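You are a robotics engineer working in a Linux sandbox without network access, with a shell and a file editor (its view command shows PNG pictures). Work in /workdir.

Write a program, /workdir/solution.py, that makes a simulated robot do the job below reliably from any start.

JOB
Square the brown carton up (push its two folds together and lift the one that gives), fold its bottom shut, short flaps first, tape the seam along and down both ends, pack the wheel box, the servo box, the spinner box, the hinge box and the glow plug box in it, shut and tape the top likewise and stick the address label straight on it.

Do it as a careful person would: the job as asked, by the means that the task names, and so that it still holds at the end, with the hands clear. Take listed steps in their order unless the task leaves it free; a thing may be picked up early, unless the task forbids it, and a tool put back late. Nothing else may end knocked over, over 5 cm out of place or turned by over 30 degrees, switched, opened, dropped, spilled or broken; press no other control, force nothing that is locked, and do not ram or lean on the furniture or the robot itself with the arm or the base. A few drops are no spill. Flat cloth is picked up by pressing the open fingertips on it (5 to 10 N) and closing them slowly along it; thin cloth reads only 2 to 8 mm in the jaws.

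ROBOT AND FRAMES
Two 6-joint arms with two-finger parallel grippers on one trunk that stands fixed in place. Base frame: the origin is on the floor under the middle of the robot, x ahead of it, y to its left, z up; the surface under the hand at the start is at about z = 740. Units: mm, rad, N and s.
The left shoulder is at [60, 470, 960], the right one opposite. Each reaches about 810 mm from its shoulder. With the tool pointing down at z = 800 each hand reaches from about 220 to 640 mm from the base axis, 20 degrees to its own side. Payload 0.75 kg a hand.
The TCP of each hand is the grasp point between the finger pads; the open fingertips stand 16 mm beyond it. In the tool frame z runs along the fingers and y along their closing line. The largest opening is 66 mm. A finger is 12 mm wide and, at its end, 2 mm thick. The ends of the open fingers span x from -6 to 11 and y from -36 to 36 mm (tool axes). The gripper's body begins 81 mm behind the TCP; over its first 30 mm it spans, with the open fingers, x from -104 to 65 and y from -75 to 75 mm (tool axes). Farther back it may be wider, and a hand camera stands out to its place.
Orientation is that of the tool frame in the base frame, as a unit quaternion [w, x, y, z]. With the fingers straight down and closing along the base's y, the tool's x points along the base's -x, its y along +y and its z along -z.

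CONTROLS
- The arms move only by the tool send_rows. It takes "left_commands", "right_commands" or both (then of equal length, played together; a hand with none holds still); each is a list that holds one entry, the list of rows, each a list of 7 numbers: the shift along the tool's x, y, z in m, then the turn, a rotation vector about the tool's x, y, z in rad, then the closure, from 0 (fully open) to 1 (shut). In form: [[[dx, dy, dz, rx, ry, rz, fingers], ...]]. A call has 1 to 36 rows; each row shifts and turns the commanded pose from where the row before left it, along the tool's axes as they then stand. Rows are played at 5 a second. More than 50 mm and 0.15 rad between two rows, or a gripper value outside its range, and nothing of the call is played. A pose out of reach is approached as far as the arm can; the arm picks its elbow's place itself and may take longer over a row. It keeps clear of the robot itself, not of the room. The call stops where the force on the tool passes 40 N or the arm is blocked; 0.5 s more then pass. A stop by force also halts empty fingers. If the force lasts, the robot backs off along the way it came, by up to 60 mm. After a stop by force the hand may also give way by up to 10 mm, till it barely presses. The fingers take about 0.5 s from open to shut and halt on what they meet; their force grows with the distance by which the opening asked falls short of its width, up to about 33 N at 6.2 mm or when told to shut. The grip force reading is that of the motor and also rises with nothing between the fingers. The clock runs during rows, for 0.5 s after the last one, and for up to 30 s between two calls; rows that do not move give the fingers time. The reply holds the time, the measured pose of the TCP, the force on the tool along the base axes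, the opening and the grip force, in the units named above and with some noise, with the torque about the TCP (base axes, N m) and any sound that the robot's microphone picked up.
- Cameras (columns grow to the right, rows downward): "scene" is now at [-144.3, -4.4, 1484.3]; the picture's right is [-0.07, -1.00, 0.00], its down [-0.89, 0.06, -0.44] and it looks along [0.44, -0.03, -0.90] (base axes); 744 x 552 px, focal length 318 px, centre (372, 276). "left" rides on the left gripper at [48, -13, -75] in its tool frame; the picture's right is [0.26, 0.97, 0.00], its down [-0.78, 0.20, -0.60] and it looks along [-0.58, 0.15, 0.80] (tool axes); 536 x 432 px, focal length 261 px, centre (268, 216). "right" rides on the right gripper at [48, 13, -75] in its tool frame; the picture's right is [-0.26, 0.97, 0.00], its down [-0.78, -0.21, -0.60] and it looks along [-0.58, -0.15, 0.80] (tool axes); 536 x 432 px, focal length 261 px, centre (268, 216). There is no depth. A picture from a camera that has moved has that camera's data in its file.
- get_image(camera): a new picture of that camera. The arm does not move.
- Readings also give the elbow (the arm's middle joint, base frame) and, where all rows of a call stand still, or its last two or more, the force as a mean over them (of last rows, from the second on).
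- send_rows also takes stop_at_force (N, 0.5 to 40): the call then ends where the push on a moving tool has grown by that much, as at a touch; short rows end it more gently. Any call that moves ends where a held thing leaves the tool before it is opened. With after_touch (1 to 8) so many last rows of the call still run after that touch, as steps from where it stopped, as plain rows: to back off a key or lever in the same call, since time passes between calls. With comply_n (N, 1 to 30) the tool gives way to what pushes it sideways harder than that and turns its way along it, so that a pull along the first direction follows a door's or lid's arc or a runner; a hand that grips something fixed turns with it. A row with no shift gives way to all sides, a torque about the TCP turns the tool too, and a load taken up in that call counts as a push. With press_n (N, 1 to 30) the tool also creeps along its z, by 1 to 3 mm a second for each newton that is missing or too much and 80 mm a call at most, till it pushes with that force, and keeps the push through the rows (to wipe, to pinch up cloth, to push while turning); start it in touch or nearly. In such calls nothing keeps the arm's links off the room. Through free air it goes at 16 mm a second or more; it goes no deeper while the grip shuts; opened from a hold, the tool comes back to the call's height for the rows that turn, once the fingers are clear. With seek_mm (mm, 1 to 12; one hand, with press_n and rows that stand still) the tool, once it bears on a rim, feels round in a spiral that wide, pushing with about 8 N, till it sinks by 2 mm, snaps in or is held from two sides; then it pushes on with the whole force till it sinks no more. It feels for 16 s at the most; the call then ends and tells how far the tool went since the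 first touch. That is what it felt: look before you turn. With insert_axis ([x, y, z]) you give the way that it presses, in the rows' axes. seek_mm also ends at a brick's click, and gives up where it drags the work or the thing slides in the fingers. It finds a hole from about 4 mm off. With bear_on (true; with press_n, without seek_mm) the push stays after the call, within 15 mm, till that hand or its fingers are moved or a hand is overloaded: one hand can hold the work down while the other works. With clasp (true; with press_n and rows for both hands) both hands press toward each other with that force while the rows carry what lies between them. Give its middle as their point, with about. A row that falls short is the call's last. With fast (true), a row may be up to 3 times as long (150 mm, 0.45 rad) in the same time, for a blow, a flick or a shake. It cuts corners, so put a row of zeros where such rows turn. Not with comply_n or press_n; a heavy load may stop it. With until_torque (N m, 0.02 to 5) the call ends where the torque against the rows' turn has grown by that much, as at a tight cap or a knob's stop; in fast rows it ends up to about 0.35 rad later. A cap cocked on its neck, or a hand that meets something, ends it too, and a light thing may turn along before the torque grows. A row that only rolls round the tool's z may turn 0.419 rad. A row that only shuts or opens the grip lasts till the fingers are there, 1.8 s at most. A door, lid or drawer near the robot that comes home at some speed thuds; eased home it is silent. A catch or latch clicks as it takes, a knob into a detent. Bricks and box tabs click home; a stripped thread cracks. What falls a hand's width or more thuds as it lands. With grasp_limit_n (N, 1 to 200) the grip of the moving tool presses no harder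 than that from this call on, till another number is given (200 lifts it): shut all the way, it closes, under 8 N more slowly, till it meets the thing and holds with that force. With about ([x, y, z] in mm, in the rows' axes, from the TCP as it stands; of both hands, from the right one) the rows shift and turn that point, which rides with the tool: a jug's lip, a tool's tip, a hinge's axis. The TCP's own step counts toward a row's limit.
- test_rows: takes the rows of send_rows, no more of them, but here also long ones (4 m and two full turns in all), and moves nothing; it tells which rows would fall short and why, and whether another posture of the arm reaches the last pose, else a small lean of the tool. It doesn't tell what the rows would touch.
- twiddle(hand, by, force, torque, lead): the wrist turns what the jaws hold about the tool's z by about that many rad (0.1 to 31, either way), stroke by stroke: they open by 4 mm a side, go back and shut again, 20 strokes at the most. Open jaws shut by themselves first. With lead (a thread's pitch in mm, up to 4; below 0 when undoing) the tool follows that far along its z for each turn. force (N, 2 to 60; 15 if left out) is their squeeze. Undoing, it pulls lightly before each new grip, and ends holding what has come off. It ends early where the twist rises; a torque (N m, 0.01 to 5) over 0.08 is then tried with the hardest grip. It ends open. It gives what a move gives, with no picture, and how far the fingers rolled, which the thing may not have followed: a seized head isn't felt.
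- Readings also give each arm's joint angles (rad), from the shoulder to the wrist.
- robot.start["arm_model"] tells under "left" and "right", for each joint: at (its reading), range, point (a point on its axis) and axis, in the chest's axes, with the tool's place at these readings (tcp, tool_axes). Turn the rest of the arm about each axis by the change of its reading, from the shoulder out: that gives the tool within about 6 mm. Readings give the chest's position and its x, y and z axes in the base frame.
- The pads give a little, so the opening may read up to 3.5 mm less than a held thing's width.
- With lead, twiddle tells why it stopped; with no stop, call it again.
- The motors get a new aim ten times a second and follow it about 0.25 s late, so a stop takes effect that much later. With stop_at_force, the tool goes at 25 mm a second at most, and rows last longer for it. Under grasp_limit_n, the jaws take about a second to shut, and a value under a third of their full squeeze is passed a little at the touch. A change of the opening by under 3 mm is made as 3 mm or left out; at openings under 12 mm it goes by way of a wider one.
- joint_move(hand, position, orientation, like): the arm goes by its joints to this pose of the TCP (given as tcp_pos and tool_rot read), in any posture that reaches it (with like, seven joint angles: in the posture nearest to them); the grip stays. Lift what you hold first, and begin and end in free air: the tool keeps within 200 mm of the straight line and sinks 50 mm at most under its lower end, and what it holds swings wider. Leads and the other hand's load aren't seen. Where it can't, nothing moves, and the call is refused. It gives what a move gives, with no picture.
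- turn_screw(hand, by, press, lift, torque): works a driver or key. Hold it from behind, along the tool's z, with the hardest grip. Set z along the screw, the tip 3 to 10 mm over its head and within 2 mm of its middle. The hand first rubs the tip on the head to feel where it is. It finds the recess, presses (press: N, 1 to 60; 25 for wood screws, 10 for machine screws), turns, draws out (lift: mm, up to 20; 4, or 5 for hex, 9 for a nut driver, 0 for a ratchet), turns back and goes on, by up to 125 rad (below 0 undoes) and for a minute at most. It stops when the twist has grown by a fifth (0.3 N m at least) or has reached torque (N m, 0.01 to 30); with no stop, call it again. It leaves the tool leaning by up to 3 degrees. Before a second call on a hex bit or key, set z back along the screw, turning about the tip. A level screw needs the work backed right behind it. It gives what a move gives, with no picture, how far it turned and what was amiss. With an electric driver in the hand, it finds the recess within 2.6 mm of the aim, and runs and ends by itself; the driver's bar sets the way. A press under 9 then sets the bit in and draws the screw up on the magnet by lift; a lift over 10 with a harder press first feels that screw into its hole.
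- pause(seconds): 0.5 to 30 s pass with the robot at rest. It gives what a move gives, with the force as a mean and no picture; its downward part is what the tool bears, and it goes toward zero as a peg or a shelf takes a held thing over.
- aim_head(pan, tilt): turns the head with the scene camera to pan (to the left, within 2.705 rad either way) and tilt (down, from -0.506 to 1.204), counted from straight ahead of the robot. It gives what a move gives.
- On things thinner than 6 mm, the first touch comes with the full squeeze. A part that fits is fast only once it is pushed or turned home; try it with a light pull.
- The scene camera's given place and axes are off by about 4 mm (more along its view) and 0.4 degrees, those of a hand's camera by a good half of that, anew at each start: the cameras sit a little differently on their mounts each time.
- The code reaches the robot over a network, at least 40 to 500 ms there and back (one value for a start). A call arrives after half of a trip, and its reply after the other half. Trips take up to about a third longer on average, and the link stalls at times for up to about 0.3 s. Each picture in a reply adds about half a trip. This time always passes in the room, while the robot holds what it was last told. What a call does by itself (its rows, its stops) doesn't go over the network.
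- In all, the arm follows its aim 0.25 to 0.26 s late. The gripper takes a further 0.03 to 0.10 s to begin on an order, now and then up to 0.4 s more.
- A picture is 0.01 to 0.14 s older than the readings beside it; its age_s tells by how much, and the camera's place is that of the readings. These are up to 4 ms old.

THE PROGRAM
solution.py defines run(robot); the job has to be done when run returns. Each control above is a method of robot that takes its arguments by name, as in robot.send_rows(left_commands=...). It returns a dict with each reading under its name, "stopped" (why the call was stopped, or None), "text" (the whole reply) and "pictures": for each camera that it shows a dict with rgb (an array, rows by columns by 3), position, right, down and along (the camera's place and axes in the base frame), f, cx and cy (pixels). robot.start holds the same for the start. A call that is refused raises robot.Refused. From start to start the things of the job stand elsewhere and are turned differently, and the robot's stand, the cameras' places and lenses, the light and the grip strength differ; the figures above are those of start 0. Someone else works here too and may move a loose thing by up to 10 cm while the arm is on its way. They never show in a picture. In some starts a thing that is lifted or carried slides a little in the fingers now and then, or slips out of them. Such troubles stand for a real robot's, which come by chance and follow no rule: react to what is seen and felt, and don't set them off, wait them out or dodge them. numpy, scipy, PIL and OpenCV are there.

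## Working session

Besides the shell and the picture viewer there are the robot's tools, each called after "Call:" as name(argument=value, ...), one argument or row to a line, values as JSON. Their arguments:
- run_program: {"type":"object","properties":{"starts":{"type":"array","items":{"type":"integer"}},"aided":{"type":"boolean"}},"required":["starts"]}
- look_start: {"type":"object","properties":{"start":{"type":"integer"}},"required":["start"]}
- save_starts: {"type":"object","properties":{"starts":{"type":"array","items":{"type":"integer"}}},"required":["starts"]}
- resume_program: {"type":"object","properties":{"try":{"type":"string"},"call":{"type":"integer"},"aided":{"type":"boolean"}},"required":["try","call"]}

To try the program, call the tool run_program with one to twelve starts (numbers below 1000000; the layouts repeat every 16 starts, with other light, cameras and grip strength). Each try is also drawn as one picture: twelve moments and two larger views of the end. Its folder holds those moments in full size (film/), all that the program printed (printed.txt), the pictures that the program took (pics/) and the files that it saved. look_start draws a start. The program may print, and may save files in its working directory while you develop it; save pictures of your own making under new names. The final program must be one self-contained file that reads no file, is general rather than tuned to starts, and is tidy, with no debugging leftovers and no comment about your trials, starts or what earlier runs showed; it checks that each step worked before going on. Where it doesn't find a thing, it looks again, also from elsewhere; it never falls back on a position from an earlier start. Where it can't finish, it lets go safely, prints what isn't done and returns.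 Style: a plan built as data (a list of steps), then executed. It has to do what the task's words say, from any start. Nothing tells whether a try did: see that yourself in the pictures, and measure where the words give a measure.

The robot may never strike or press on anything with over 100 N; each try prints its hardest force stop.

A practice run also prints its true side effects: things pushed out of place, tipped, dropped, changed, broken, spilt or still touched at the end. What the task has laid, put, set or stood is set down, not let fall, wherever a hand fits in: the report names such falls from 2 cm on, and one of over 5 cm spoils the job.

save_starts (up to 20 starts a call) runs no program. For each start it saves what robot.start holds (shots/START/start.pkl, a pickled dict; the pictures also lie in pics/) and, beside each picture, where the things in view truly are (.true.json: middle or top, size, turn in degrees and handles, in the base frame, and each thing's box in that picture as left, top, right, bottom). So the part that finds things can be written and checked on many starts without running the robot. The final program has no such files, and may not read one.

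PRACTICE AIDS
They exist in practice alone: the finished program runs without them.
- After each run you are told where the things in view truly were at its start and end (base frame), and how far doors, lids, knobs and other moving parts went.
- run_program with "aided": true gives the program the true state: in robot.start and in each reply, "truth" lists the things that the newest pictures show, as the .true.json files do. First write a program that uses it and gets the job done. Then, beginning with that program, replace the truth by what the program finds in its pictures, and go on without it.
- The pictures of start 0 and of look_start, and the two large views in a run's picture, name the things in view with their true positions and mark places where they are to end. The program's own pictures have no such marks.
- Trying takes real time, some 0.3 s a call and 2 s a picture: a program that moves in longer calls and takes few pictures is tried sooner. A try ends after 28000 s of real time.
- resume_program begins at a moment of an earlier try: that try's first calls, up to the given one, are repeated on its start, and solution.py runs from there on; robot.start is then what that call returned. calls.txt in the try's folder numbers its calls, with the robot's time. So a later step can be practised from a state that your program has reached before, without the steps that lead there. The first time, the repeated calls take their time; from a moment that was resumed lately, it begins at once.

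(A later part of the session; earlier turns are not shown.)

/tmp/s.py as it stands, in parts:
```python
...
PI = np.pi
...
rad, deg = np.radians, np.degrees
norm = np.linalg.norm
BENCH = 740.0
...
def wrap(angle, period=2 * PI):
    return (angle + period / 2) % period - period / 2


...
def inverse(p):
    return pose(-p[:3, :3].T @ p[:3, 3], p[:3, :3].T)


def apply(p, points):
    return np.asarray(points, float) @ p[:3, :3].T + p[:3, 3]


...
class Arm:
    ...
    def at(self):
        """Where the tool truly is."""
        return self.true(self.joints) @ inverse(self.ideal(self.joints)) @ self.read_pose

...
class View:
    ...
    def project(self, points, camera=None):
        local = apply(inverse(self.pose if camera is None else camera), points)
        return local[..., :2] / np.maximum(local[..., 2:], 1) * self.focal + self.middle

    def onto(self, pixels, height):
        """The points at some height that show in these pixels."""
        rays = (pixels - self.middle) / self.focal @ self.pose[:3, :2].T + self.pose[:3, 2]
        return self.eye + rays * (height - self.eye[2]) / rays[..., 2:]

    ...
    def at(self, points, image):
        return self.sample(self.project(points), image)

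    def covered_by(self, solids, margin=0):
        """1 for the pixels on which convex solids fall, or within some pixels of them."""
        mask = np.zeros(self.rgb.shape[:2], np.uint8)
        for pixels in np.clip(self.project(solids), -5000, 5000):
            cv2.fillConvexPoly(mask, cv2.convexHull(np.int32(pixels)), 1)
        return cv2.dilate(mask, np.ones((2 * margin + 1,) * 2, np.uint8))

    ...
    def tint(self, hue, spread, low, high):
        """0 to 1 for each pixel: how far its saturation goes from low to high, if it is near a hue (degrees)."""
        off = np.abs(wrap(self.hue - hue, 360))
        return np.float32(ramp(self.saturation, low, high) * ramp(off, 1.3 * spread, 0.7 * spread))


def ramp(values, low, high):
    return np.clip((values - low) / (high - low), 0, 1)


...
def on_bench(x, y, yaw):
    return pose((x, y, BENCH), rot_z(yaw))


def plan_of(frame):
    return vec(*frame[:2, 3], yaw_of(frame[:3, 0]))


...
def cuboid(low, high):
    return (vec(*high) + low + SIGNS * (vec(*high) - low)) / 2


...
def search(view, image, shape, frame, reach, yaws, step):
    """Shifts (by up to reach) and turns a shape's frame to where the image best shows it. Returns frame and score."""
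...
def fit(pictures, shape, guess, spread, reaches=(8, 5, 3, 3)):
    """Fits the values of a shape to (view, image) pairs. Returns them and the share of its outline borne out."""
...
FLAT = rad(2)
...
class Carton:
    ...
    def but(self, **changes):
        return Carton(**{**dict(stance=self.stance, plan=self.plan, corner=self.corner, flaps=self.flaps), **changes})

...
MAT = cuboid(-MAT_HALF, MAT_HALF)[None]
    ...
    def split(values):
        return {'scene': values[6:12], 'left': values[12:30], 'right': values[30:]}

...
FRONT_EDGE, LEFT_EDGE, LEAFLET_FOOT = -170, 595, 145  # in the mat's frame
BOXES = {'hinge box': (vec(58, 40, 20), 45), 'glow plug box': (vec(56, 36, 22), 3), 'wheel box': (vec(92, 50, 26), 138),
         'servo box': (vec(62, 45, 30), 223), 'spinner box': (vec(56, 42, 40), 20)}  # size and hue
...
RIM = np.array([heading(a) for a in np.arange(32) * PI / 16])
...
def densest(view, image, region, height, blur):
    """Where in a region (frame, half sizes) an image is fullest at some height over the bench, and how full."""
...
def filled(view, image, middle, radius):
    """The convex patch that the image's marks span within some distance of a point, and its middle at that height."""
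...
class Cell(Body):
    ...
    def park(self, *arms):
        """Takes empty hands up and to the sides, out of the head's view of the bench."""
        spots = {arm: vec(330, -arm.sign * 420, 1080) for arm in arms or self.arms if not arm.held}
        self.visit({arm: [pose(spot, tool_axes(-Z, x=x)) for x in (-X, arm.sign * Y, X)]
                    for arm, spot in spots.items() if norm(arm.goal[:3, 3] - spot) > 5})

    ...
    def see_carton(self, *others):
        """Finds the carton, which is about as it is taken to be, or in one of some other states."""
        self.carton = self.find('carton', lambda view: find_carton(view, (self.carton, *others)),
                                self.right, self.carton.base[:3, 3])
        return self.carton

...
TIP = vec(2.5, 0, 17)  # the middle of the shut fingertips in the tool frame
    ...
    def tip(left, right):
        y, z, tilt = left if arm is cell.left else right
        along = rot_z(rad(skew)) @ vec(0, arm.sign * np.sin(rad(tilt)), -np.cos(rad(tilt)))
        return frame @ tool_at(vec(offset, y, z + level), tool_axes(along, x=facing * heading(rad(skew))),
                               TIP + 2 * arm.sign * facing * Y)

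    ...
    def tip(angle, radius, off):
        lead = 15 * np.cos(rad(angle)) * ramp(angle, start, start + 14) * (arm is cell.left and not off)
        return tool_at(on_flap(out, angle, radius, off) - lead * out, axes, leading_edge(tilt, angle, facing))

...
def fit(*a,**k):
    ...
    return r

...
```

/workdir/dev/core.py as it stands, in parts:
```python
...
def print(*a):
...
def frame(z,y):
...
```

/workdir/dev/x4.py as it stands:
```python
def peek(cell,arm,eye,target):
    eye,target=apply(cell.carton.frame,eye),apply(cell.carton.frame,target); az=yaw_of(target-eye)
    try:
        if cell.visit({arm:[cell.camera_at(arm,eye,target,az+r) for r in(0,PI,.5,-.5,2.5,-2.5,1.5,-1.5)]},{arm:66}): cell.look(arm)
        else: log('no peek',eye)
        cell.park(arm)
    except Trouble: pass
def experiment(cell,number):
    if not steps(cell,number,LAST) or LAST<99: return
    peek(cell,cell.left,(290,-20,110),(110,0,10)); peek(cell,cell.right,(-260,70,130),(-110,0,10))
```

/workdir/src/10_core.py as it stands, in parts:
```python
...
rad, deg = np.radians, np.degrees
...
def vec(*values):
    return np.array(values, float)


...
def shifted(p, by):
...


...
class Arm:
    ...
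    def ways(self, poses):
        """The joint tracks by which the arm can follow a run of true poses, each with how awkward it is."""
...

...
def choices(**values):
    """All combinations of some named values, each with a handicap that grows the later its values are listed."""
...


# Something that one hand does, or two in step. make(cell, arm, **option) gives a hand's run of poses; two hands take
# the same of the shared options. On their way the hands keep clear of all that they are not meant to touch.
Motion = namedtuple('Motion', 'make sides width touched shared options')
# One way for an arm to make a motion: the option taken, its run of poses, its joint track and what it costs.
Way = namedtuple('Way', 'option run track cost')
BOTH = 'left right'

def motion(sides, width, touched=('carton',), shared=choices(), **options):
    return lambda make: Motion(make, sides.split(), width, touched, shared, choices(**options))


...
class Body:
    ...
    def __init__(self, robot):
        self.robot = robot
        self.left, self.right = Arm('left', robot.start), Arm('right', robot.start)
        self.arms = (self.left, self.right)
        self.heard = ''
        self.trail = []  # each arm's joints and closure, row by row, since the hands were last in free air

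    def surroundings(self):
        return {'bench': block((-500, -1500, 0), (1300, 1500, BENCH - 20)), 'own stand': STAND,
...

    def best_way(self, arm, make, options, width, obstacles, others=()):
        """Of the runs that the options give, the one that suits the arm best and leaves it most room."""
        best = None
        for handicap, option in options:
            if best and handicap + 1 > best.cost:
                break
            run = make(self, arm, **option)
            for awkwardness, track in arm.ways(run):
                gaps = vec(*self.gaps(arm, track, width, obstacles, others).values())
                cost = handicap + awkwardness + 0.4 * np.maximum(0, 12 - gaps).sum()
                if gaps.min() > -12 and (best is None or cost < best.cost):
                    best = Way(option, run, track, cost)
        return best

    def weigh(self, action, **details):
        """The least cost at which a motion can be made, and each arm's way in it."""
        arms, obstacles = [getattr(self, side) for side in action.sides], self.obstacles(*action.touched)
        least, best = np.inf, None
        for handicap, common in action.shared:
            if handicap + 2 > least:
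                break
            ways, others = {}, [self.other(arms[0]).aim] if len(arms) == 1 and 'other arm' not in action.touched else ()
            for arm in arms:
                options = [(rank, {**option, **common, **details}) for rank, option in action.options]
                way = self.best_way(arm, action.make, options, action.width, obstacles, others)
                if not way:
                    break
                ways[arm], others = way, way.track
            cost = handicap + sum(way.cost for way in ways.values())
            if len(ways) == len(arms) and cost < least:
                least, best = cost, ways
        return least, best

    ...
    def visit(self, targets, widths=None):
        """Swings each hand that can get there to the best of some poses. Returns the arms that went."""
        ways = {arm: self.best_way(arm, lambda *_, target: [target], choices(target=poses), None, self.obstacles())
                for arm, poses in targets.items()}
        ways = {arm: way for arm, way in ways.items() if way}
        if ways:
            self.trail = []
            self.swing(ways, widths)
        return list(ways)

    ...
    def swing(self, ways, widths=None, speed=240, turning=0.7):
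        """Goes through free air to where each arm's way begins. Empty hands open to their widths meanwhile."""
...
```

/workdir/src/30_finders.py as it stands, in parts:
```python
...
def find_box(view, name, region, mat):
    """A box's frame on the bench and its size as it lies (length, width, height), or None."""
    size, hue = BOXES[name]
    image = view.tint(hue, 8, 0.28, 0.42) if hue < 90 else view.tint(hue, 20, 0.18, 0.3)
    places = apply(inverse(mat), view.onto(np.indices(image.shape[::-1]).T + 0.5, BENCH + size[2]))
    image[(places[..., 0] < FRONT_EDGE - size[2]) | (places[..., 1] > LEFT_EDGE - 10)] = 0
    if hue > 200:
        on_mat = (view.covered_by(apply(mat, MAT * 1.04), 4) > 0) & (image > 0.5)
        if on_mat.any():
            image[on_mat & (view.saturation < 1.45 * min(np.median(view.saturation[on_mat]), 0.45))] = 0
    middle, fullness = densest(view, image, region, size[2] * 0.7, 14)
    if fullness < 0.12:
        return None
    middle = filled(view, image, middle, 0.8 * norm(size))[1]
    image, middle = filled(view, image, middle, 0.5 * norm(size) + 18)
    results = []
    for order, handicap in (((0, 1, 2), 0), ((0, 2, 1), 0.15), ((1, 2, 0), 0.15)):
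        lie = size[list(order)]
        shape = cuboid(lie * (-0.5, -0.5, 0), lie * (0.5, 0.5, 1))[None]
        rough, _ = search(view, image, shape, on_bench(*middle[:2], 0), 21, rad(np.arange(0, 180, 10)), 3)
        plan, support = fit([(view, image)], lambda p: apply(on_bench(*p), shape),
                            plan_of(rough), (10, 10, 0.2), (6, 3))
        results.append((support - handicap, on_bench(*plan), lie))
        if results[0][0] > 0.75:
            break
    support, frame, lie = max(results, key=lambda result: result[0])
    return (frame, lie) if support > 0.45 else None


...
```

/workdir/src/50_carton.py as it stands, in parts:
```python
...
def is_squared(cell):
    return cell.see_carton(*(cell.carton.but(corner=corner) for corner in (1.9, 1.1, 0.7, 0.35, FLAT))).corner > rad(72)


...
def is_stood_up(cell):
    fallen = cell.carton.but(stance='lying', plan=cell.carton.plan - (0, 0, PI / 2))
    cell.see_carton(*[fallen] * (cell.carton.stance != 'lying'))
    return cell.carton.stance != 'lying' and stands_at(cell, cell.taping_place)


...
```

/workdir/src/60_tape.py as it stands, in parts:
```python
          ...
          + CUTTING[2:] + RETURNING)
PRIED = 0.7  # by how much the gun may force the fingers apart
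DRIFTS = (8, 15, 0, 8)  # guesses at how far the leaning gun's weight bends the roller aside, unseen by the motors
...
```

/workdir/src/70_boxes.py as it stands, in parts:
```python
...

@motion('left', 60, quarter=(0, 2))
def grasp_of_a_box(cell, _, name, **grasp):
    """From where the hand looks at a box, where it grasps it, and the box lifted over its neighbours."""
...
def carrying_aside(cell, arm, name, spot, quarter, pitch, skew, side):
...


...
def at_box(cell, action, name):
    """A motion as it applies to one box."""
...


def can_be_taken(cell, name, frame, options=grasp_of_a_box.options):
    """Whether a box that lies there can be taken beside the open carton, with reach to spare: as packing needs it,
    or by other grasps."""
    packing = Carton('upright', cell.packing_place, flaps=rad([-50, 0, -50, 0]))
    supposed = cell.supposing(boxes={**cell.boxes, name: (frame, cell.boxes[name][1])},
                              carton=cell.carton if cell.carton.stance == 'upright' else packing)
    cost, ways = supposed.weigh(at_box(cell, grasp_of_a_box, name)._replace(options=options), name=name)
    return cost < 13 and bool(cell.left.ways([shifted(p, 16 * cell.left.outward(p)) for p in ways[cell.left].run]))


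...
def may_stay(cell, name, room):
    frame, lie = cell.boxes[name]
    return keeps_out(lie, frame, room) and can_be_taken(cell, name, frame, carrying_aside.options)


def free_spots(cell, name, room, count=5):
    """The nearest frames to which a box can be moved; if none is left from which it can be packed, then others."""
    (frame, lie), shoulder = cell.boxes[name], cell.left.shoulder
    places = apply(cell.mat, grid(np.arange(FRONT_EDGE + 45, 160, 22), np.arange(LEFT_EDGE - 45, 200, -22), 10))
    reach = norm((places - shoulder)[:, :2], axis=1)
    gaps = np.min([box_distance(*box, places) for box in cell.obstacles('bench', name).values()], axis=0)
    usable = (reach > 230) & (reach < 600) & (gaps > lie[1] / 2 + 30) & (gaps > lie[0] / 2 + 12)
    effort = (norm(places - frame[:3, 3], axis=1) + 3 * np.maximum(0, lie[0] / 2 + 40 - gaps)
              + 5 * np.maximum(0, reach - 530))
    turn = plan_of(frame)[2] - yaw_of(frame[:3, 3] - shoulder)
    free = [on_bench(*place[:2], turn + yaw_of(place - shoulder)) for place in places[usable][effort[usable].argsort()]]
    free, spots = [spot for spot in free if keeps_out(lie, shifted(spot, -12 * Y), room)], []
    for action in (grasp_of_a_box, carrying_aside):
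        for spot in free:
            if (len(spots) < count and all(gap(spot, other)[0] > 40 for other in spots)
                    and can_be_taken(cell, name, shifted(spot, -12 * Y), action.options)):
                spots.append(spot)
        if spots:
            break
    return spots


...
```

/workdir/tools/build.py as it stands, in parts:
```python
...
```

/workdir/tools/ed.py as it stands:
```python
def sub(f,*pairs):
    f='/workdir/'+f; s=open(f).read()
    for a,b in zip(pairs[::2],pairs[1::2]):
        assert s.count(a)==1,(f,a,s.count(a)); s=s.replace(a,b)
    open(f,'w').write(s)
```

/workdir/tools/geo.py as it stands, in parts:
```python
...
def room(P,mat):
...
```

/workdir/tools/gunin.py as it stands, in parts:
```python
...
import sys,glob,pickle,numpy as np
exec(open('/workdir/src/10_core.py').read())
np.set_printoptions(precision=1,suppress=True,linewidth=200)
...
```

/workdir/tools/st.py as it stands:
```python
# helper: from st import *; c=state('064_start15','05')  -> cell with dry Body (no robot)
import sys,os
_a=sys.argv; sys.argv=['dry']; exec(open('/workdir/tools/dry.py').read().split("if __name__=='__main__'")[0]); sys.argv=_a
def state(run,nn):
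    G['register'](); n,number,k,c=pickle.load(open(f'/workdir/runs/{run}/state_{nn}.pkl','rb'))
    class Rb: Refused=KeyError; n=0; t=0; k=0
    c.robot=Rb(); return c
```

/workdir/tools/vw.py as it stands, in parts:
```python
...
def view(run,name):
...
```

```bash
cd /workdir; cat > /tmp/e1.py <<'EOF'
exec(open('/workdir/tools/ed.py').read())
sub('src/60_tape.py', "PRIED = 0.7 ", "PRIED = 2.5 ")
sub('src/10_core.py',
"""# Something that one hand does, or two in step. make(cell, arm, **option) gives a hand's run of poses; two hands take
# the same of the shared options. On their way the hands keep clear of all that they are not meant to touch.
Motion = namedtuple('Motion', 'make sides width touched shared options')
""",
"""# Something that one hand does, or two in step. make(cell, arm, **option) gives a hand's run of poses; two hands take
# the same of the shared options. On their way the hands keep clear of all that they are not meant to touch.
# The wrist is bent as its sign says, or either way if that is zero.
Motion = namedtuple('Motion', 'make sides width touched shared wrist options')
""",
"""def motion(sides, width, touched=('carton',), shared=choices(), **options):
    return lambda make: Motion(make, sides.split(), width, touched, shared, choices(**options))
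""",
"""def motion(sides, width, touched=('carton',), shared=choices(), wrist=0, **options):
    return lambda make: Motion(make, sides.split(), width, touched, shared, wrist, choices(**options))
""",
"""    def best_way(self, arm, make, options, width, obstacles, others=()):
        \"\"\"Of the runs that the options give, the one that suits the arm best and leaves it most room.\"\"\"
        best = None
        for handicap, option in options:
            if best and handicap + 1 > best.cost:
                break
            run = make(self, arm, **option)
            for awkwardness, track in arm.ways(run):
                gaps = vec(*self.gaps(arm, track, width, obstacles, others).values())
                cost = handicap + awkwardness + 0.4 * np.maximum(0, 12 - gaps).sum()
                if gaps.min() > -12 and (best is None or cost < best.cost):
                    best = Way(option, run, track, cost)
        return best
""",
"""    def best_way(self, arm, action, others=(), **details):
        \"\"\"Of the runs that a motion's options give, the one that suits the arm best and leaves it most room.\"\"\"
        best, obstacles = None, self.obstacles(*action.touched)
        for handicap, option in action.options:
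            if best and handicap + 1 > best.cost:
                break
            option = {**option, **details}
            run = action.make(self, arm, **option)
            for awkwardness, track in arm.ways(run):
                gaps = vec(*self.gaps(arm, track, action.width, obstacles, others).values())
                cost = handicap + awkwardness + 0.4 * np.maximum(0, 12 - gaps).sum()
                if gaps.min() > -12 and action.wrist * track[0, 4] >= 0 and (best is None or cost < best.cost):
                    best = Way(option, run, track, cost)
        return best
""",
"""        arms, obstacles = [getattr(self, side) for side in action.sides], self.obstacles(*action.touched)
""",
"""        arms = [getattr(self, side) for side in action.sides]
""",
"""                options = [(rank, {**option, **common, **details}) for rank, option in action.options]
                way = self.best_way(arm, action.make, options, action.width, obstacles, others)
""",
"""                way = self.best_way(arm, action, others, **common, **details)
""",
"""        ways = {arm: self.best_way(arm, lambda *_, target: [target], choices(target=poses), None, self.obstacles())
                for arm, poses in targets.items()}
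""",
"""        ways = {arm: self.best_way(arm, motion(arm.side, None, (), target=poses)(lambda *_, target: [target]))
                for arm, poses in targets.items()}
""",
"""        self.trail = []
        self.swing({arm: Way(None, route, track, cost)})
""",
"""        self.trail, arm.trim = [], np.zeros(6)
        self.swing({arm: Way(None, route, track, cost)})
""")
sub('src/70_boxes.py',
"@motion('left', 60, quarter=(0, 2))\n", "@motion('left', 60, wrist=1, quarter=(0, 2))\n",
"""def can_be_taken(cell, name, frame, options=grasp_of_a_box.options):
    \"\"\"Whether a box that lies there can be taken beside the open carton, with reach to spare: as packing needs it,
    or by other grasps.\"\"\"
""",
"""def can_be_taken(cell, name, frame, action=grasp_of_a_box):
    \"\"\"Whether a box that lies there can be taken beside the open carton, with reach to spare: as packing needs it,
    or by the grasps of another motion.\"\"\"
""",
"at_box(cell, grasp_of_a_box, name)._replace(options=options), name=name)", "at_box(cell, action, name)._replace(make=grasp_of_a_box.make), name=name)",
"can_be_taken(cell, name, frame, carrying_aside.options)", "can_be_taken(cell, name, frame, carrying_aside)",
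"can_be_taken(cell, name, shifted(spot, -12 * Y), action.options)", "can_be_taken(cell, name, shifted(spot, -12 * Y), action)")
sub('src/50_carton.py',
"""    return cell.see_carton(*(cell.carton.but(corner=corner) for corner in (1.9, 1.1, 0.7, 0.35, FLAT))).corner > rad(72)
""",
"""    \"\"\"The first look lets the left hand find its way out, on which the carton may still lean.\"\"\"
    likely = [cell.carton.but(corner=corner) for corner in (1.9, 1.5, 1.1, 0.7, 0.35, FLAT)]
    cell.see_carton(*likely)
    cell.park(cell.left)
    return cell.see_carton(*likely).corner > rad(72)
""",
"""    cell.see_carton(*[fallen] * (cell.carton.stance != 'lying'))
""",
"""    cell.see_carton(cell.carton.but(corner=rad(84)), *[fallen] * (cell.carton.stance != 'lying'))
""")
EOF
python3 /tmp/e1.py; grep -n "best_way" -r src dev/harness.py tools/*.py | head; cat tools/dryall; cat tools/t4.py
```

```text
src/10_core.py:509:    def best_way(self, arm, action, others=(), **details):
src/10_core.py:533:                way = self.best_way(arm, action, others, **common, **details)
src/10_core.py:556:        ways = {arm: self.best_way(arm, motion(arm.side, None, (), target=poses)(lambda *_, target: [target]))
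#!/bin/bash
cd /workdir/tools; (python3 dry.py 0 1 2 3 4 5 6 7 > /tmp/a.txt 2>&1 &  python3 dry.py 8 9 10 11 12 13 14 15 > /tmp/b.txt 2>&1; wait); cat /tmp/a.txt /tmp/b.txt | grep -v 'joint_move\|deepest\|close\|touch\|excess\|shut\|work_with_the_gun' | sed 's/  */ /g; s/, name: .*} cost/} cost/' | cut -c1-190
# box finder on saved left views with truth
exec(open('/workdir/tools/vw.py').read())
import glob
from multiprocessing import Pool
def one(f):
    run,n=f.split('/')[-2],f.split('/')[-1][:-4]
    try: v,d=view(run,n)
    except Exception: return []
    if not(d['step'].startswith('pack') or d['step'].startswith('make room')): return []
    out=[]; tip=apply(d['at'][0],TIP)
    for name in BOXES:
        t=d['truth'].get(name)
        if not t or 'centre' not in t or t.get('tilt') or norm(vec(*t['centre'])[:2]-tip[:2])>45 or tip[2]>900: continue
        v.doubtful=np.zeros_like(v.doubtful)
        if 'C' in d: v.doubtful=np.float32(v.covered_by(d['C'].shape,3))
        r=find_box(v,name,(on_bench(*t['centre'][:2],0),(130,130)),d['mat'])
        out.append((run,n,name,round(tip[2]),None if r is None else (round(norm(r[0][:2,3]-t['centre'][:2]),1),round(abs(deg(wrap(plan_of(r[0])[2]-rad(t['yaw']),PI/2))),1),bool(r[1][2]==BOXES[name][0][2]))))
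    return out
F=sorted(f for r in sys.argv[1:] for f in glob.glob(f'/workdir/runs/{r}_*/v*l.pkl'))
with Pool(2) as p: R=[x for y in p.map(one,F,8) for x in y]
E=np.array([r[4][:2] for r in R if r[4]]); print(len(R),'none',sum(r[4] is None for r in R),'median',np.median(E,0),'p95',np.percentile(E,95,axis=0))
for r in R:
    if r[4] is None or r[4][0]>7 or r[4][1]>5 or not r[4][2]: print(r)
```

```bash
cd /workdir; time tools/dryall 2>&1 | tail -80
```

```text
##### 0 mat (365, -185) gun [ 312. -686. 0.2]
 sim 705s cpu 19s
##### 1 mat (415, -85) gun [ 375. -579. 0.2]
25 way work_with_the_label r {side: 1, facing: 1, tilt: 28, swerve: -15} cost 9.6 slack 0.18 q5 0.41 q3 1.34 {}
 sim 653s cpu 16s
##### 2 mat (415, -85) gun [ 362. -543. 0.1]
25 way work_with_the_label r {side: 1, facing: 1, tilt: 28, swerve: -15} cost 9.5 slack 0.18 q5 0.44 q3 1.34 {}
 sim 657s cpu 19s
##### 3 mat (465, -35) gun [ 412. -493. 0.1]
25 way work_with_the_label r {side: 1, facing: 1, tilt: 28, swerve: -15} cost 9.4 slack 0.18 q5 0.40 q3 1.34 {}
 sim 655s cpu 16s
##### 4 mat (465, -135) gun [ 471. -616. 0.1]
 sim 715s cpu 29s
##### 5 mat (415, -135) gun [ 351. -636. 0.1]
25 way work_with_the_label r {side: 1, facing: 1, tilt: 28, swerve: -15} cost 9.7 slack 0.18 q5 0.47 q3 1.34 {}
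 sim 664s cpu 17s
##### 6 mat (465, -185) gun [ 447. -647. -0.2]
2 way carrying_aside l {quarter: 0, pitch: 48, skew: 28, side: 0, spot: ([340., 365., 2.])} cost 14.3 slack 0.08 q5 0.57 q3 0.90 {}
4 way lift_by_the_flap r {tilt: 25, lag: 10, swerve: 10, facing: -1} cost 11.3 slack 0.52 q5 0.27 q3 0.61 {}
25 way work_with_the_label r {side: 1, facing: 1, tilt: 28, swerve: -15} cost 9.1 slack 0.18 q5 0.38 q3 1.34 {}
 sim 713s cpu 21s
##### 7 mat (415, -35) gun [ 362. -493. 0.1]
25 way work_with_the_label r {side: 1, facing: 1, tilt: 28, swerve: -15} cost 9.6 slack 0.18 q5 0.42 q3 1.34 {}
 sim 638s cpu 16s
##### 8 mat (415, -35) gun [ 413. -532. 0.1]
25 way work_with_the_label r {side: 1, facing: 1, tilt: 28, swerve: -15} cost 10.0 slack 0.18 q5 0.46 q3 1.34 {}
 sim 685s cpu 31s
##### 9 mat (415, -35) gun [ 384. -546. 0.2]
17 way grasp_of_a_box l {quarter: 2} cost 9.3 slack 0.42 q5 0.71 q3 1.37 {wall: -4}
25 way work_with_the_label r {side: 1, facing: 1, tilt: 28, swerve: -15} cost 9.6 slack 0.18 q5 0.42 q3 1.34 {}
 sim 654s cpu 18s
##### 10 mat (515, -135) gun [ 473. -575. -0.]
2 way push_on_the_folds r {facing: 1, skew: -15, offset: -34} cost 10.5 slack 0.52 q5 0.73 q3 1.83 {label: -2}
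3 way push_on_the_folds r {facing: 1, skew: -15, offset: -34} cost 10.5 slack 0.52 q5 0.73 q3 1.83 {label: -2}
15 way grasp_of_a_box l {quarter: 0} cost 9.4 slack 0.31 q5 1.24 q3 0.97 {carton: -10}
25 way work_with_the_label r {side: 1, facing: 1, tilt: 28, swerve: -15} cost 12.7 slack 0.08 q5 0.39 q3 0.99 {}
 sim 694s cpu 18s
##### 11 mat (415, -85) gun [ 362. -543. 0.1]
25 way work_with_the_label r {side: 1, facing: 1, tilt: 28, swerve: -15} cost 9.5 slack 0.18 q5 0.44 q3 1.34 {}
 sim 666s cpu 17s
##### 12 mat (515, -85) gun [ 466. -527. 0.]
16 way carrying_aside l {quarter: 3, pitch: 48, skew: 0, side: 0, spot: ([566., 355., -2.])} cost 11.4 slack 0.22 q5 0.33 q3 1.19 {}
25 way work_with_the_label r {side: 1, facing: 1, tilt: 28, swerve: -15} cost 13.5 slack 0.08 q5 0.32 q3 0.99 {}
 sim 696s cpu 16s
##### 13 mat (415, -85) gun [ 362. -543. 0.1]
25 way work_with_the_label r {side: 1, facing: 1, tilt: 28, swerve: -15} cost 9.5 slack 0.18 q5 0.44 q3 1.34 {}
 sim 650s cpu 15s
##### 14 mat (515, -35) gun [ 468. -486. 0.1]
25 way work_with_the_label r {side: 1, facing: 1, tilt: 28, swerve: -15} cost 13.6 slack 0.08 q5 0.32 q3 0.99 {}
 sim 664s cpu 17s
##### 15 mat (465, 15) gun [ 412. -443. 0.1]
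25 way work_with_the_label r {side: 1, facing: 1, tilt: 28, swerve: -15} cost 9.6 slack 0.18 q5 0.37 q3 1.34 {}
 sim 652s cpu 16s
real	2m34.955s
user	5m2.826s
sys	0m0.642s
```

```bash
cd /workdir; time python3 tools/t4.py 117 104 112 2>&1 | cut -c1-120 | awk 'NR==1 || /None/ || 1' | head -70; cat tools/vw.py; cat tools/mont.py
```

```text
239 none 24 median [2.9 0.4] p95 [8.1 1.4]
('104_start101', 'v022l', 'wheel box', 828, (np.float64(7.8), np.float64(0.7), True))
('104_start102', 'v021l', 'spinner box', 830, (np.float64(9.0), np.float64(0.1), True))
('104_start102', 'v022l', 'glow plug box', 832, (np.float64(8.6), np.float64(0.9), True))
('104_start102', 'v024l', 'servo box', 831, (np.float64(9.7), np.float64(0.0), True))
('104_start102', 'v051l', 'wheel box', 828, None)
('104_start102', 'v055l', 'servo box', 835, (np.float64(10.0), np.float64(0.4), True))
('104_start102', 'v056l', 'servo box', 831, (np.float64(9.8), np.float64(0.5), True))
('104_start102', 'v059l', 'spinner box', 837, (np.float64(9.1), np.float64(1.0), True))
('104_start102', 'v062l', 'hinge box', 826, (np.float64(9.2), np.float64(1.3), True))
('104_start102', 'v065l', 'glow plug box', 820, (np.float64(9.9), np.float64(1.0), True))
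('104_start104', 'v062l', 'glow plug box', 826, (np.float64(7.3), np.float64(0.0), True))
('104_start108', 'v022l', 'wheel box', 825, (np.float64(7.1), np.float64(1.4), True))
('104_start96', 'v025l', 'wheel box', 831, None)
('104_start96', 'v050l', 'wheel box', 826, None)
('104_start97', 'v046l', 'wheel box', 828, None)
('104_start97', 'v050l', 'servo box', 830, None)
('104_start98', 'v052l', 'glow plug box', 821, None)
('112_start128', 'v024l', 'wheel box', 826, None)
('112_start128', 'v026l', 'wheel box', 784, None)
('112_start128', 'v050l', 'wheel box', 825, None)
('112_start128', 'v061l', 'spinner box', 841, None)
('112_start129', 'v047l', 'wheel box', 827, None)
('112_start130', 'v022l', 'wheel box', 827, None)
('112_start130', 'v024l', 'wheel box', 784, None)
('112_start130', 'v051l', 'wheel box', 828, (np.float64(7.3), np.float64(0.2), True))
('112_start130', 'v052l', 'wheel box', 784, (np.float64(8.0), np.float64(0.4), True))
('112_start134', 'v056l', 'wheel box', 785, None)
('112_start134', 'v063l', 'spinner box', 836, (np.float64(7.6), np.float64(0.9), True))
('112_start134', 'v070l', 'hinge box', 780, None)
('112_start136', 'v086l', 'wheel box', 784, None)
('112_start138', 'v028l', 'glow plug box', 782, (np.float64(1.2), np.float64(5.8), True))
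('112_start138', 'v062l', 'spinner box', 831, (np.float64(3.0), np.float64(10.5), True))
('112_start138', 'v063l', 'spinner box', 795, None)
('112_start139', 'v049l', 'wheel box', 825, None)
('112_start139', 'v051l', 'wheel box', 784, (np.float64(21.1), np.float64(23.7), True))
('112_start139', 'v055l', 'wheel box', 785, None)
('112_start140', 'v022l', 'wheel box', 825, (np.float64(8.3), np.float64(1.3), True))
('112_start140', 'v023l', 'wheel box', 783, (np.float64(7.8), np.float64(0.0), True))
('112_start140', 'v025l', 'spinner box', 798, (np.float64(0.9), np.float64(1.3), False))
('112_start140', 'v054l', 'wheel box', 785, None)
('112_start141', 'v045l', 'wheel box', 827, None)
('112_start141', 'v047l', 'wheel box', 783, None)
('112_start141', 'v058l', 'hinge box', 827, None)
('112_start142', 'v047l', 'wheel box', 780, (np.float64(10.0), np.float64(0.4), True))
('112_start142', 'v057l', 'spinner box', 798, (np.float64(3.3), np.float64(0.1), False))
('112_start143', 'v049l', 'wheel box', 785, None)
# helper: view(run,'v061l') -> (View, dict) from harness files
exec(open('/workdir/tools/st.py').read())
def view(run,name):
    d=pickle.load(open(f'/workdir/runs/{run}/{name}.pkl','rb')); p=d['pose']
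    v=View(dict(rgb=cv2.imread(f'/workdir/runs/{run}/{name}.png')[:,:,::-1],f=d['f'],cx=d['cx'],cy=d['cy'],position=p[:3,3],right=p[:3,0],down=p[:3,1],along=p[:3,2]),None,d['balls'],d['screens'])
    v.balance(d['grey']); v.arm=name[-1]!='s' or None
    if d['carton']: d['C']=Carton(*d['carton'])
    return v,d
import sys,cv2,numpy as np
# usage: mont.py out cols scale files...   (file:r rotates by 180, file:x0,y0,x1,y1 crops)
out,cols,sc=sys.argv[1],int(sys.argv[2]),float(sys.argv[3])
ims=[]
for f in sys.argv[4:]:
    parts=f.split(':'); im=cv2.imread(parts[0])
    for p in parts[1:]:
        if p=='r': im=im[::-1,::-1]
        elif p=='g': im=(255*(im/255.)**0.6).astype(np.uint8)
        else:
            x0,y0,x1,y1=map(int,p.split(',')); im=im[y0:y1,x0:x1]
    im=cv2.resize(np.ascontiguousarray(im),None,fx=sc,fy=sc,interpolation=cv2.INTER_CUBIC if sc>1 else cv2.INTER_AREA)
    cv2.putText(im,parts[0].split('/')[-1][:-4],(3,14),cv2.FONT_HERSHEY_SIMPLEX,0.5,(0,255,255),1)
    ims.append(im)
H=max(i.shape[0] for i in ims);W=max(i.shape[1] for i in ims)
rows=(len(ims)+cols-1)//cols
M=np.zeros((rows*H,cols*W,3),np.uint8)
for k,i in enumerate(ims): M[k//cols*H:k//cols*H+i.shape[0],k%cols*W:k%cols*W+i.shape[1]]=i
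cv2.imwrite(out,M)
real	0m25.006s
user	0m46.757s
sys	0m2.469s
```

```bash
cd /workdir; cat > /tmp/m1.py <<'EOF'
exec(open('/workdir/tools/vw.py').read())
L=[('104_start102','v051l','wheel box'),('104_start96','v025l','wheel box'),('104_start97','v050l','servo box'),('104_start98','v052l','glow plug box'),('112_start128','v026l','wheel box'),('112_start128','v061l','spinner box'),('112_start134','v070l','hinge box'),('112_start139','v051l','wheel box'),('112_start141','v058l','hinge box'),('117_start145','v046l','wheel box'),('117_start145','v048l','wheel box'),('112_start138','v062l','spinner box')]
ims=[]
for run,n,name in L:
    v,d=view(run,n); size,hue=BOXES[name]
    image = v.tint(hue, 8, 0.28, 0.42) if hue < 90 else v.tint(hue, 20, 0.18, 0.3)
    rgb=np.uint8(v.rgb).copy()
    cs,_=cv2.findContours(np.uint8(image>0.5),cv2.RETR_LIST,cv2.CHAIN_APPROX_NONE); cv2.drawContours(rgb,cs,-1,(255,0,255),1)
    t=d['truth'].get(name)
    if t:
        f=on_bench(*t['centre'][:2],rad(t['yaw'])); 
        for p in v.project(apply(f,cuboid(size*(-.5,-.5,0),size*(.5,.5,1)))): cv2.circle(rgb,p.astype(int).tolist(),2,(255,255,0),-1)
    ims.append(rgb[60:380,80:460,::-1])
cv2.imwrite('/workdir/v/a.png',np.vstack([np.hstack(ims[i:i+4]) for i in range(0,12,4)]))
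EOF
python3 /tmp/m1.py
```

```text
(no output)
```

View /workdir/v/a.png

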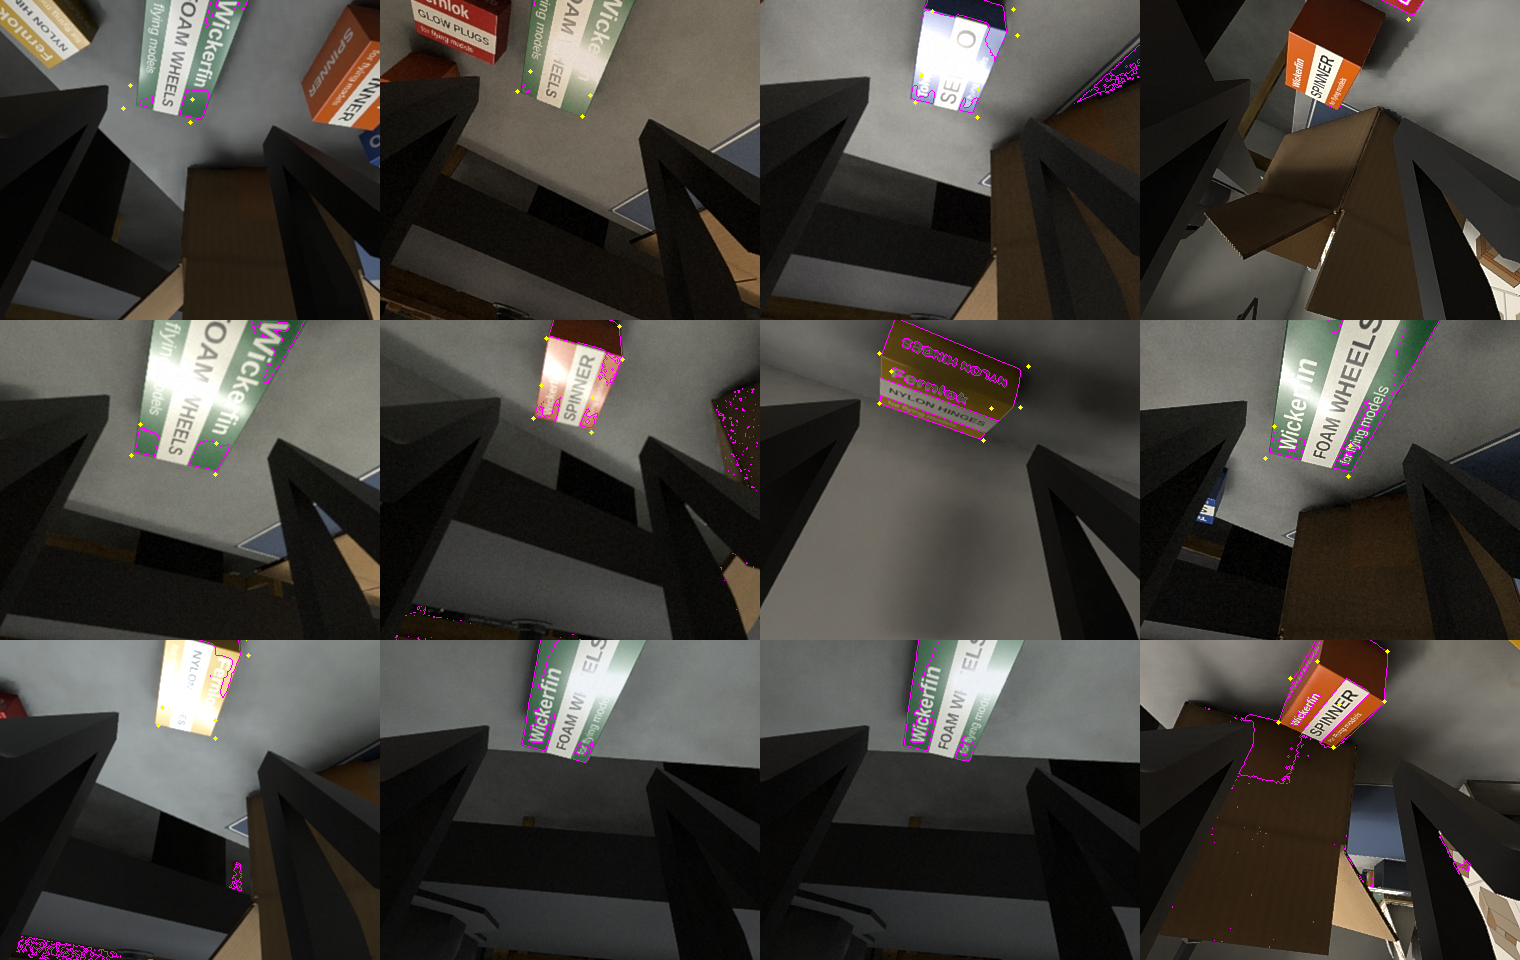

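```bash
cd /workdir; cat > tools/t5.py <<'EOF'
# box finder variants on saved left views with truth
exec(open('/workdir/tools/vw.py').read())
import glob
from multiprocessing import Pool
def fb(view, name, region, mat):
    size, hue = BOXES[name]
    image = view.tint(hue, 8, 0.28, 0.42) if hue < 90 else view.tint(hue, 20, 0.18, 0.3)
    places = apply(inverse(mat), view.onto(np.indices(image.shape[::-1]).T + 0.5, BENCH + size[2]))
    image[(places[..., 0] < FRONT_EDGE - size[2]) | (places[..., 1] > LEFT_EDGE - 10)] = 0
    if hue > 200:
        on_mat = (view.covered_by(apply(mat, MAT * 1.04), 4) > 0) & (image > 0.5)
        if on_mat.any():
            image[on_mat & (view.saturation < 1.45 * min(np.median(view.saturation[on_mat]), 0.45))] = 0
    middle, fullness = densest(view, image, region, size[2] * 0.7, 14)
    if fullness < 0.05:
        return None
    out=[]
    around = np.median(view.at(middle + norm(size) * RIM, view.light))
    glare = np.float32(np.maximum(image, ramp(view.light, 1.25 * around, 1.55 * around) * (view.light>0.8) * np.maximum(view.tint(hue,20,0,0.01),ramp(view.saturation,.25,.15))))
    for im in (image, glare):
        m = filled(view, im, middle, 0.8 * norm(size))[1]
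        im, m = filled(view, im, m, 0.5 * norm(size) + 18)
        results = []
        for order, handicap in (((0, 1, 2), 0), ((0, 2, 1), 0.15), ((1, 2, 0), 0.15)):
            lie = size[list(order)]
            shape = cuboid(lie * (-0.5, -0.5, 0), lie * (0.5, 0.5, 1))[None]
            rough, _ = search(view, im, shape, on_bench(*m[:2], 0), 21, rad(np.arange(0, 180, 10)), 3)
            plan, support = fit([(view, im)], lambda p: apply(on_bench(*p), shape), plan_of(rough), (10, 10, 0.2), (6, 3))
            results.append((support - handicap, on_bench(*plan), lie))
            if results[0][0] > 0.75: break
        out.append(max(results, key=lambda result: result[0]))
    return fullness,out
def one(f):
    run,n=f.split('/')[-2],f.split('/')[-1][:-4]
    try: v,d=view(run,n)
    except Exception: return []
    if not(d['step'].startswith('pack') or d['step'].startswith('make room')): return []
    out=[]; tip=apply(d['at'][0],TIP)
    if run=='117_start145' and n in('v046l','v048l','v051l','v052l'): d['truth']={'wheel box':dict(centre=[320,286,753],yaw=165)}
    for name in BOXES:
        t=d['truth'].get(name)
        if not t or 'centre' not in t or t.get('tilt') or norm(vec(*t['centre'])[:2]-tip[:2])>45 or tip[2]>900: continue
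        v.doubtful=np.zeros_like(v.doubtful)
        if 'C' in d: v.doubtful=np.float32(v.covered_by(d['C'].shape,3))
        r=fb(v,name,(on_bench(*t['centre'][:2],0),(130,130)),d['mat'])
        out.append((run,n,name,round(tip[2]),r and r[0],r and [(s,norm(f[:2,3]-t['centre'][:2]),abs(deg(wrap(plan_of(f)[2]-rad(t['yaw']),PI/2))),float(l[2]==BOXES[name][0][2])) for s,f,l in r[1]]))
    return out
F=sorted(f for r in sys.argv[1:] for f in glob.glob(f'/workdir/runs/{r}_*/v*l.pkl'))
with Pool(2) as p: R=[x for y in p.map(one,F,8) for x in y]
pickle.dump(R,open('/tmp/R.pkl','wb'))
for r in R:
    if not r[5]: print(r); continue
    a,b=r[5]
    if a[0]<0.62 or a[1]>11 or a[2]>4 or not a[3] or (b[0]>a[0] and (b[1]>11 or b[2]>4 or not b[3])): print(r[0][-8:],r[1],r[2][:5],r[3],'%.2f'%r[4],'| %.2f %4.1f %4.1f %d'%a,'| %.2f %4.1f %4.1f %d'%b)
print(len(R))
EOF
time python3 tools/t5.py 117 104 112 093 096 2>&1 | cut -c1-120
```

```text
<string>:762: RuntimeWarning: divide by zero encountered in divide
<string>:762: RuntimeWarning: divide by zero encountered in divide
_start65 v022l servo 833 0.28 | 0.37  5.0 11.2 1 | 0.08 44.4 27.5 0
_start65 v046l wheel 827 0.21 | 0.36  6.8  1.0 1 | 0.24  6.9  0.5 1
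_start65 v050l servo 830 0.31 | 0.34 14.4  0.6 1 | 0.29 27.4  2.7 1
_start66 v022l wheel 828 0.34 | 0.56  3.0  0.6 1 | 0.19 24.8  8.9 1
_start72 v057l hinge 828 0.33 | 0.59  5.6  0.6 1 | 0.93  5.5  0.2 1
_start74 v025l servo 830 0.36 | 0.59  1.3  0.0 1 | 0.36 15.9 32.8 1
_start74 v053l servo 830 0.39 | 0.51  1.4  0.4 1 | 0.28  7.7  0.6 1
_start75 v046l wheel 824 0.22 | 0.51  3.7  0.6 1 | 0.35 26.2  0.3 1
_start76 v058l hinge 818 0.60 | 0.49  3.7  0.5 1 | 0.30 48.5 30.6 1
_start76 v062l glow  826 0.27 | 0.48  4.2  0.1 1 | 0.26 21.0 10.8 1
_start77 v046l wheel 829 0.18 | 0.18 17.9  7.4 1 | 0.29 18.2  1.4 1
_start77 v056l hinge 825 0.23 | 0.32  2.5  0.5 1 | 0.90  2.4  0.2 1
_start78 v081l wheel 825 0.26 | 0.47 12.3  0.4 1 | 0.47 12.3  0.4 1
_start78 v085l wheel 824 0.25 | 0.51 14.3  0.1 1 | 0.51 14.3  0.1 1
_start78 v089l wheel 825 0.25 | 0.51 14.1  0.0 1 | 0.51 14.1  0.0 1
_start80 v047l wheel 825 0.22 | 0.16 23.4  0.2 1 | 0.09 35.1  6.5 1
_start86 v050l wheel 826 0.30 | 0.48  4.3  0.2 1 | 0.08 22.9 24.8 1
_start88 v062l hinge 827 0.35 | 0.58  6.3  0.6 1 | 0.91  6.2  0.1 1
_start89 v058l glow  822 0.42 | 0.99 11.5  1.1 1 | 0.99 11.5  1.1 1
start102 v051l wheel 828 0.31 | 0.43  8.2  0.0 1 | 0.29 14.4 35.0 1
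start102 v056l servo 831 0.39 | 0.61  9.8  0.5 1 | 0.53  9.7  0.1 1
start106 v025l servo 830 0.38 | 0.54  2.4  0.4 1 | 0.26 19.5 23.4 1
start108 v063l glow  826 0.27 | 0.56  1.7  0.5 1 | 0.28 12.3 30.5 1
start110 v046l wheel 818 0.44 | 0.57  3.7  0.9 1 | 0.31 33.1  0.8 1
_start96 v025l wheel 831 0.08 | 0.19 14.2  0.1 1 | 0.23 21.8 12.7 1
_start96 v050l wheel 826 0.09 | 0.42 22.7  0.2 1 | 0.06 22.2 17.6 1
_start96 v062l spinn 844 0.45 | 0.61  1.8  0.6 1 | 0.32 30.8  3.8 1
_start97 v046l wheel 828 0.23 | 0.41  3.8  0.9 1 | 0.20 33.0 10.1 1
_start97 v050l servo 830 0.30 | 0.31 16.4  0.4 1 | 0.17 41.1  7.2 0
_start98 v022l wheel 827 0.34 | 0.46  1.1  0.5 1 | 0.10 54.0 22.3 0
_start98 v052l glow  821 0.27 | 0.01 27.7 18.5 1 | 0.13 50.0 27.7 0
start128 v024l wheel 826 0.17 | 0.16 25.3 10.3 1 | 0.09 27.4 16.8 1
start128 v026l wheel 784 0.28 | 0.38  1.2  0.1 1 | 0.10 27.5 10.2 1
start128 v050l wheel 825 0.13 | 0.19 20.3  0.1 1 | 0.12 52.7  0.3 1
start128 v061l spinn 841 0.40 | 0.30  2.8  0.9 1 | 0.22 32.8 19.8 1
start129 v047l wheel 827 0.24 | 0.41  2.3  0.7 1 | 0.18  4.0  7.7 1
start129 v049l wheel 784 0.29 | 0.50  2.5  0.5 1 | 0.33  3.9  3.4 1
start129 v052l servo 830 0.33 | 0.60  3.5  0.0 1 | 0.36 41.6 24.4 1
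start130 v022l wheel 827 0.34 | 0.44  6.0  0.7 1 | 0.25 28.6  7.8 1
start130 v024l wheel 784 0.33 | 0.43  5.7  0.4 1 | 0.30 22.2  1.8 1
start130 v052l wheel 784 0.33 | 0.50  8.0  0.4 1 | 0.19 16.0  0.6 1
start131 v048l wheel 779 0.45 | 0.45  2.4  1.2 1 | 0.54  2.7  0.1 1
start134 v029l servo 829 0.38 | 0.51  6.3  0.2 1 | 0.83  6.5  0.2 1
start134 v030l servo 787 0.40 | 0.50  6.8  0.6 1 | 0.07 49.2 26.8 0
start134 v056l wheel 785 0.46 | 0.36  6.1  1.5 1 | 0.07 25.3 17.5 1
start134 v059l servo 831 0.35 | 0.59  6.4  0.2 1 | 0.29 37.0 16.2 1
start134 v060l servo 785 0.39 | 0.45  5.9  1.2 1 | 0.37  5.7  0.1 1
('112_start134', 'v070l', 'hinge box', 780, None, None)
start134 v076l glow  783 0.39 | 0.54  5.8  1.4 1 | 0.34  1.9 19.4 1
start136 v023l servo 782 0.71 | 0.60  5.7  0.5 1 | 0.28 16.4 10.1 1
start136 v086l wheel 784 0.44 | 0.41  5.1  0.7 1 | 0.28  2.2  0.4 1
start138 v027l glow  824 0.29 | 0.56  1.4  0.4 1 | 0.51  1.5  0.4 1
start138 v028l glow  782 0.30 | 0.48  1.2  5.8 1 | 0.08 40.3  3.7 1
start138 v059l servo 785 0.40 | 0.60  0.6  0.1 1 | 0.66  0.8  0.0 1
start138 v062l spinn 831 0.70 | 0.52  3.0 10.5 1 | 0.23 34.2  9.3 1
start138 v063l spinn 795 0.70 | 0.45  1.7  2.7 1 | 0.28 30.3  7.2 1
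start138 v064l spinn 841 0.52 | 0.59  0.4  1.5 1 | 0.10 33.2 19.6 1
start139 v049l wheel 825 0.23 | 0.45  2.4  0.4 1 | 0.06 25.5 12.5 1
start139 v051l wheel 784 0.24 | 0.46 21.1 23.7 1 | 0.12 27.4  4.2 1
start139 v054l wheel 828 0.24 | 0.45  1.9  0.4 1 | 0.47  1.9  0.4 1
start139 v055l wheel 785 0.25 | 0.45 21.2 23.5 1 | 0.11 32.3  0.3 1
start140 v023l wheel 783 0.44 | 0.47  7.8  0.0 1 | 0.29 11.2 37.3 1
start140 v025l spinn 798 0.48 | 0.62  0.9  1.3 0 | 0.13 21.1 22.7 1
start140 v054l wheel 785 0.45 | 0.32  2.7  1.6 1 | 0.37  9.6  0.3 1
start140 v058l servo 791 0.50 | 0.51  1.8  0.8 1 | 0.38 13.6  3.6 1
start140 v062l spinn 799 0.44 | 0.54  1.5  2.2 1 | 0.30 21.3 41.6 1
start140 v066l hinge 777 0.79 | 0.53  3.3  0.2 1 | 0.34 35.0 32.7 1
start140 v071l glow  827 0.27 | 0.59  2.9  0.4 1 | 0.29 13.0 38.8 1
start141 v045l wheel 827 0.21 | 0.28 50.1 14.1 1 | 0.06 18.6 15.9 1
start141 v047l wheel 783 0.25 | 0.40  4.8  0.1 1 | 0.16 16.1  2.3 1
start141 v058l hinge 827 0.24 | 0.37  3.6  0.0 1 | 0.93  3.2  0.4 1
start142 v046l wheel 819 0.42 | 0.51  2.7  1.1 1 | 0.13 21.3 18.6 1
start142 v047l wheel 780 0.42 | 0.46 10.0  0.4 1 | 0.12 27.9 12.2 1
start142 v048l wheel 828 0.40 | 0.60  6.6  1.0 1 | 0.24 25.4 10.0 1
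start142 v049l wheel 785 0.38 | 0.48  3.6  0.5 1 | 0.32  0.9  0.7 1
start142 v053l servo 788 0.46 | 0.48  0.8  0.4 1 | 0.34 25.5  4.6 1
start142 v057l spinn 798 0.55 | 0.62  3.3  0.1 0 | 0.17 55.3 15.2 1
start142 v061l hinge 782 0.43 | 0.57  1.7  0.4 1 | 0.21 36.9 43.6 1
start142 v064l glow  826 0.22 | 0.48  2.3  0.6 1 | 0.79  2.2  0.3 1
start142 v065l glow  782 0.26 | 0.55  2.6  0.6 1 | 0.57  2.6  0.6 1
start143 v049l wheel 785 0.37 | 0.45 33.0  0.6 0 | 0.06 12.1 15.8 1
start145 v046l wheel 829 0.24 | 0.50 25.9  8.1 1 | 0.27  4.2  7.3 1
start145 v048l wheel 828 0.28 | 0.48 27.0  6.6 1 | 0.08 29.3 17.4 1
start145 v051l wheel 828 0.25 | 0.49 30.3  2.0 1 | 0.27  4.6  9.0 1
start145 v052l wheel 827 0.19 | 0.29 30.8  1.2 1 | 0.27 11.6  9.7 1
377
real	1m27.791s
user	2m49.581s
sys	0m3.797s
```

```bash
cd /workdir; cat > /tmp/e1.py <<'EOF'
exec(open('/workdir/tools/ed.py').read())
sub('src/30_finders.py',
"""    return (frame, lie) if support > 0.45 else None
""",
"""    surprising = view.arm and norm(frame[:2, 3] - region[0][:2, 3]) > 10  # from close by, glare can mislead
    return (frame, lie) if support > (0.56 if surprising else 0.45) else None
""")
EOF
python3 /tmp/e1.py; python3 tools/build.py exp=dev/x4.py
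```

```text
(no output)
```

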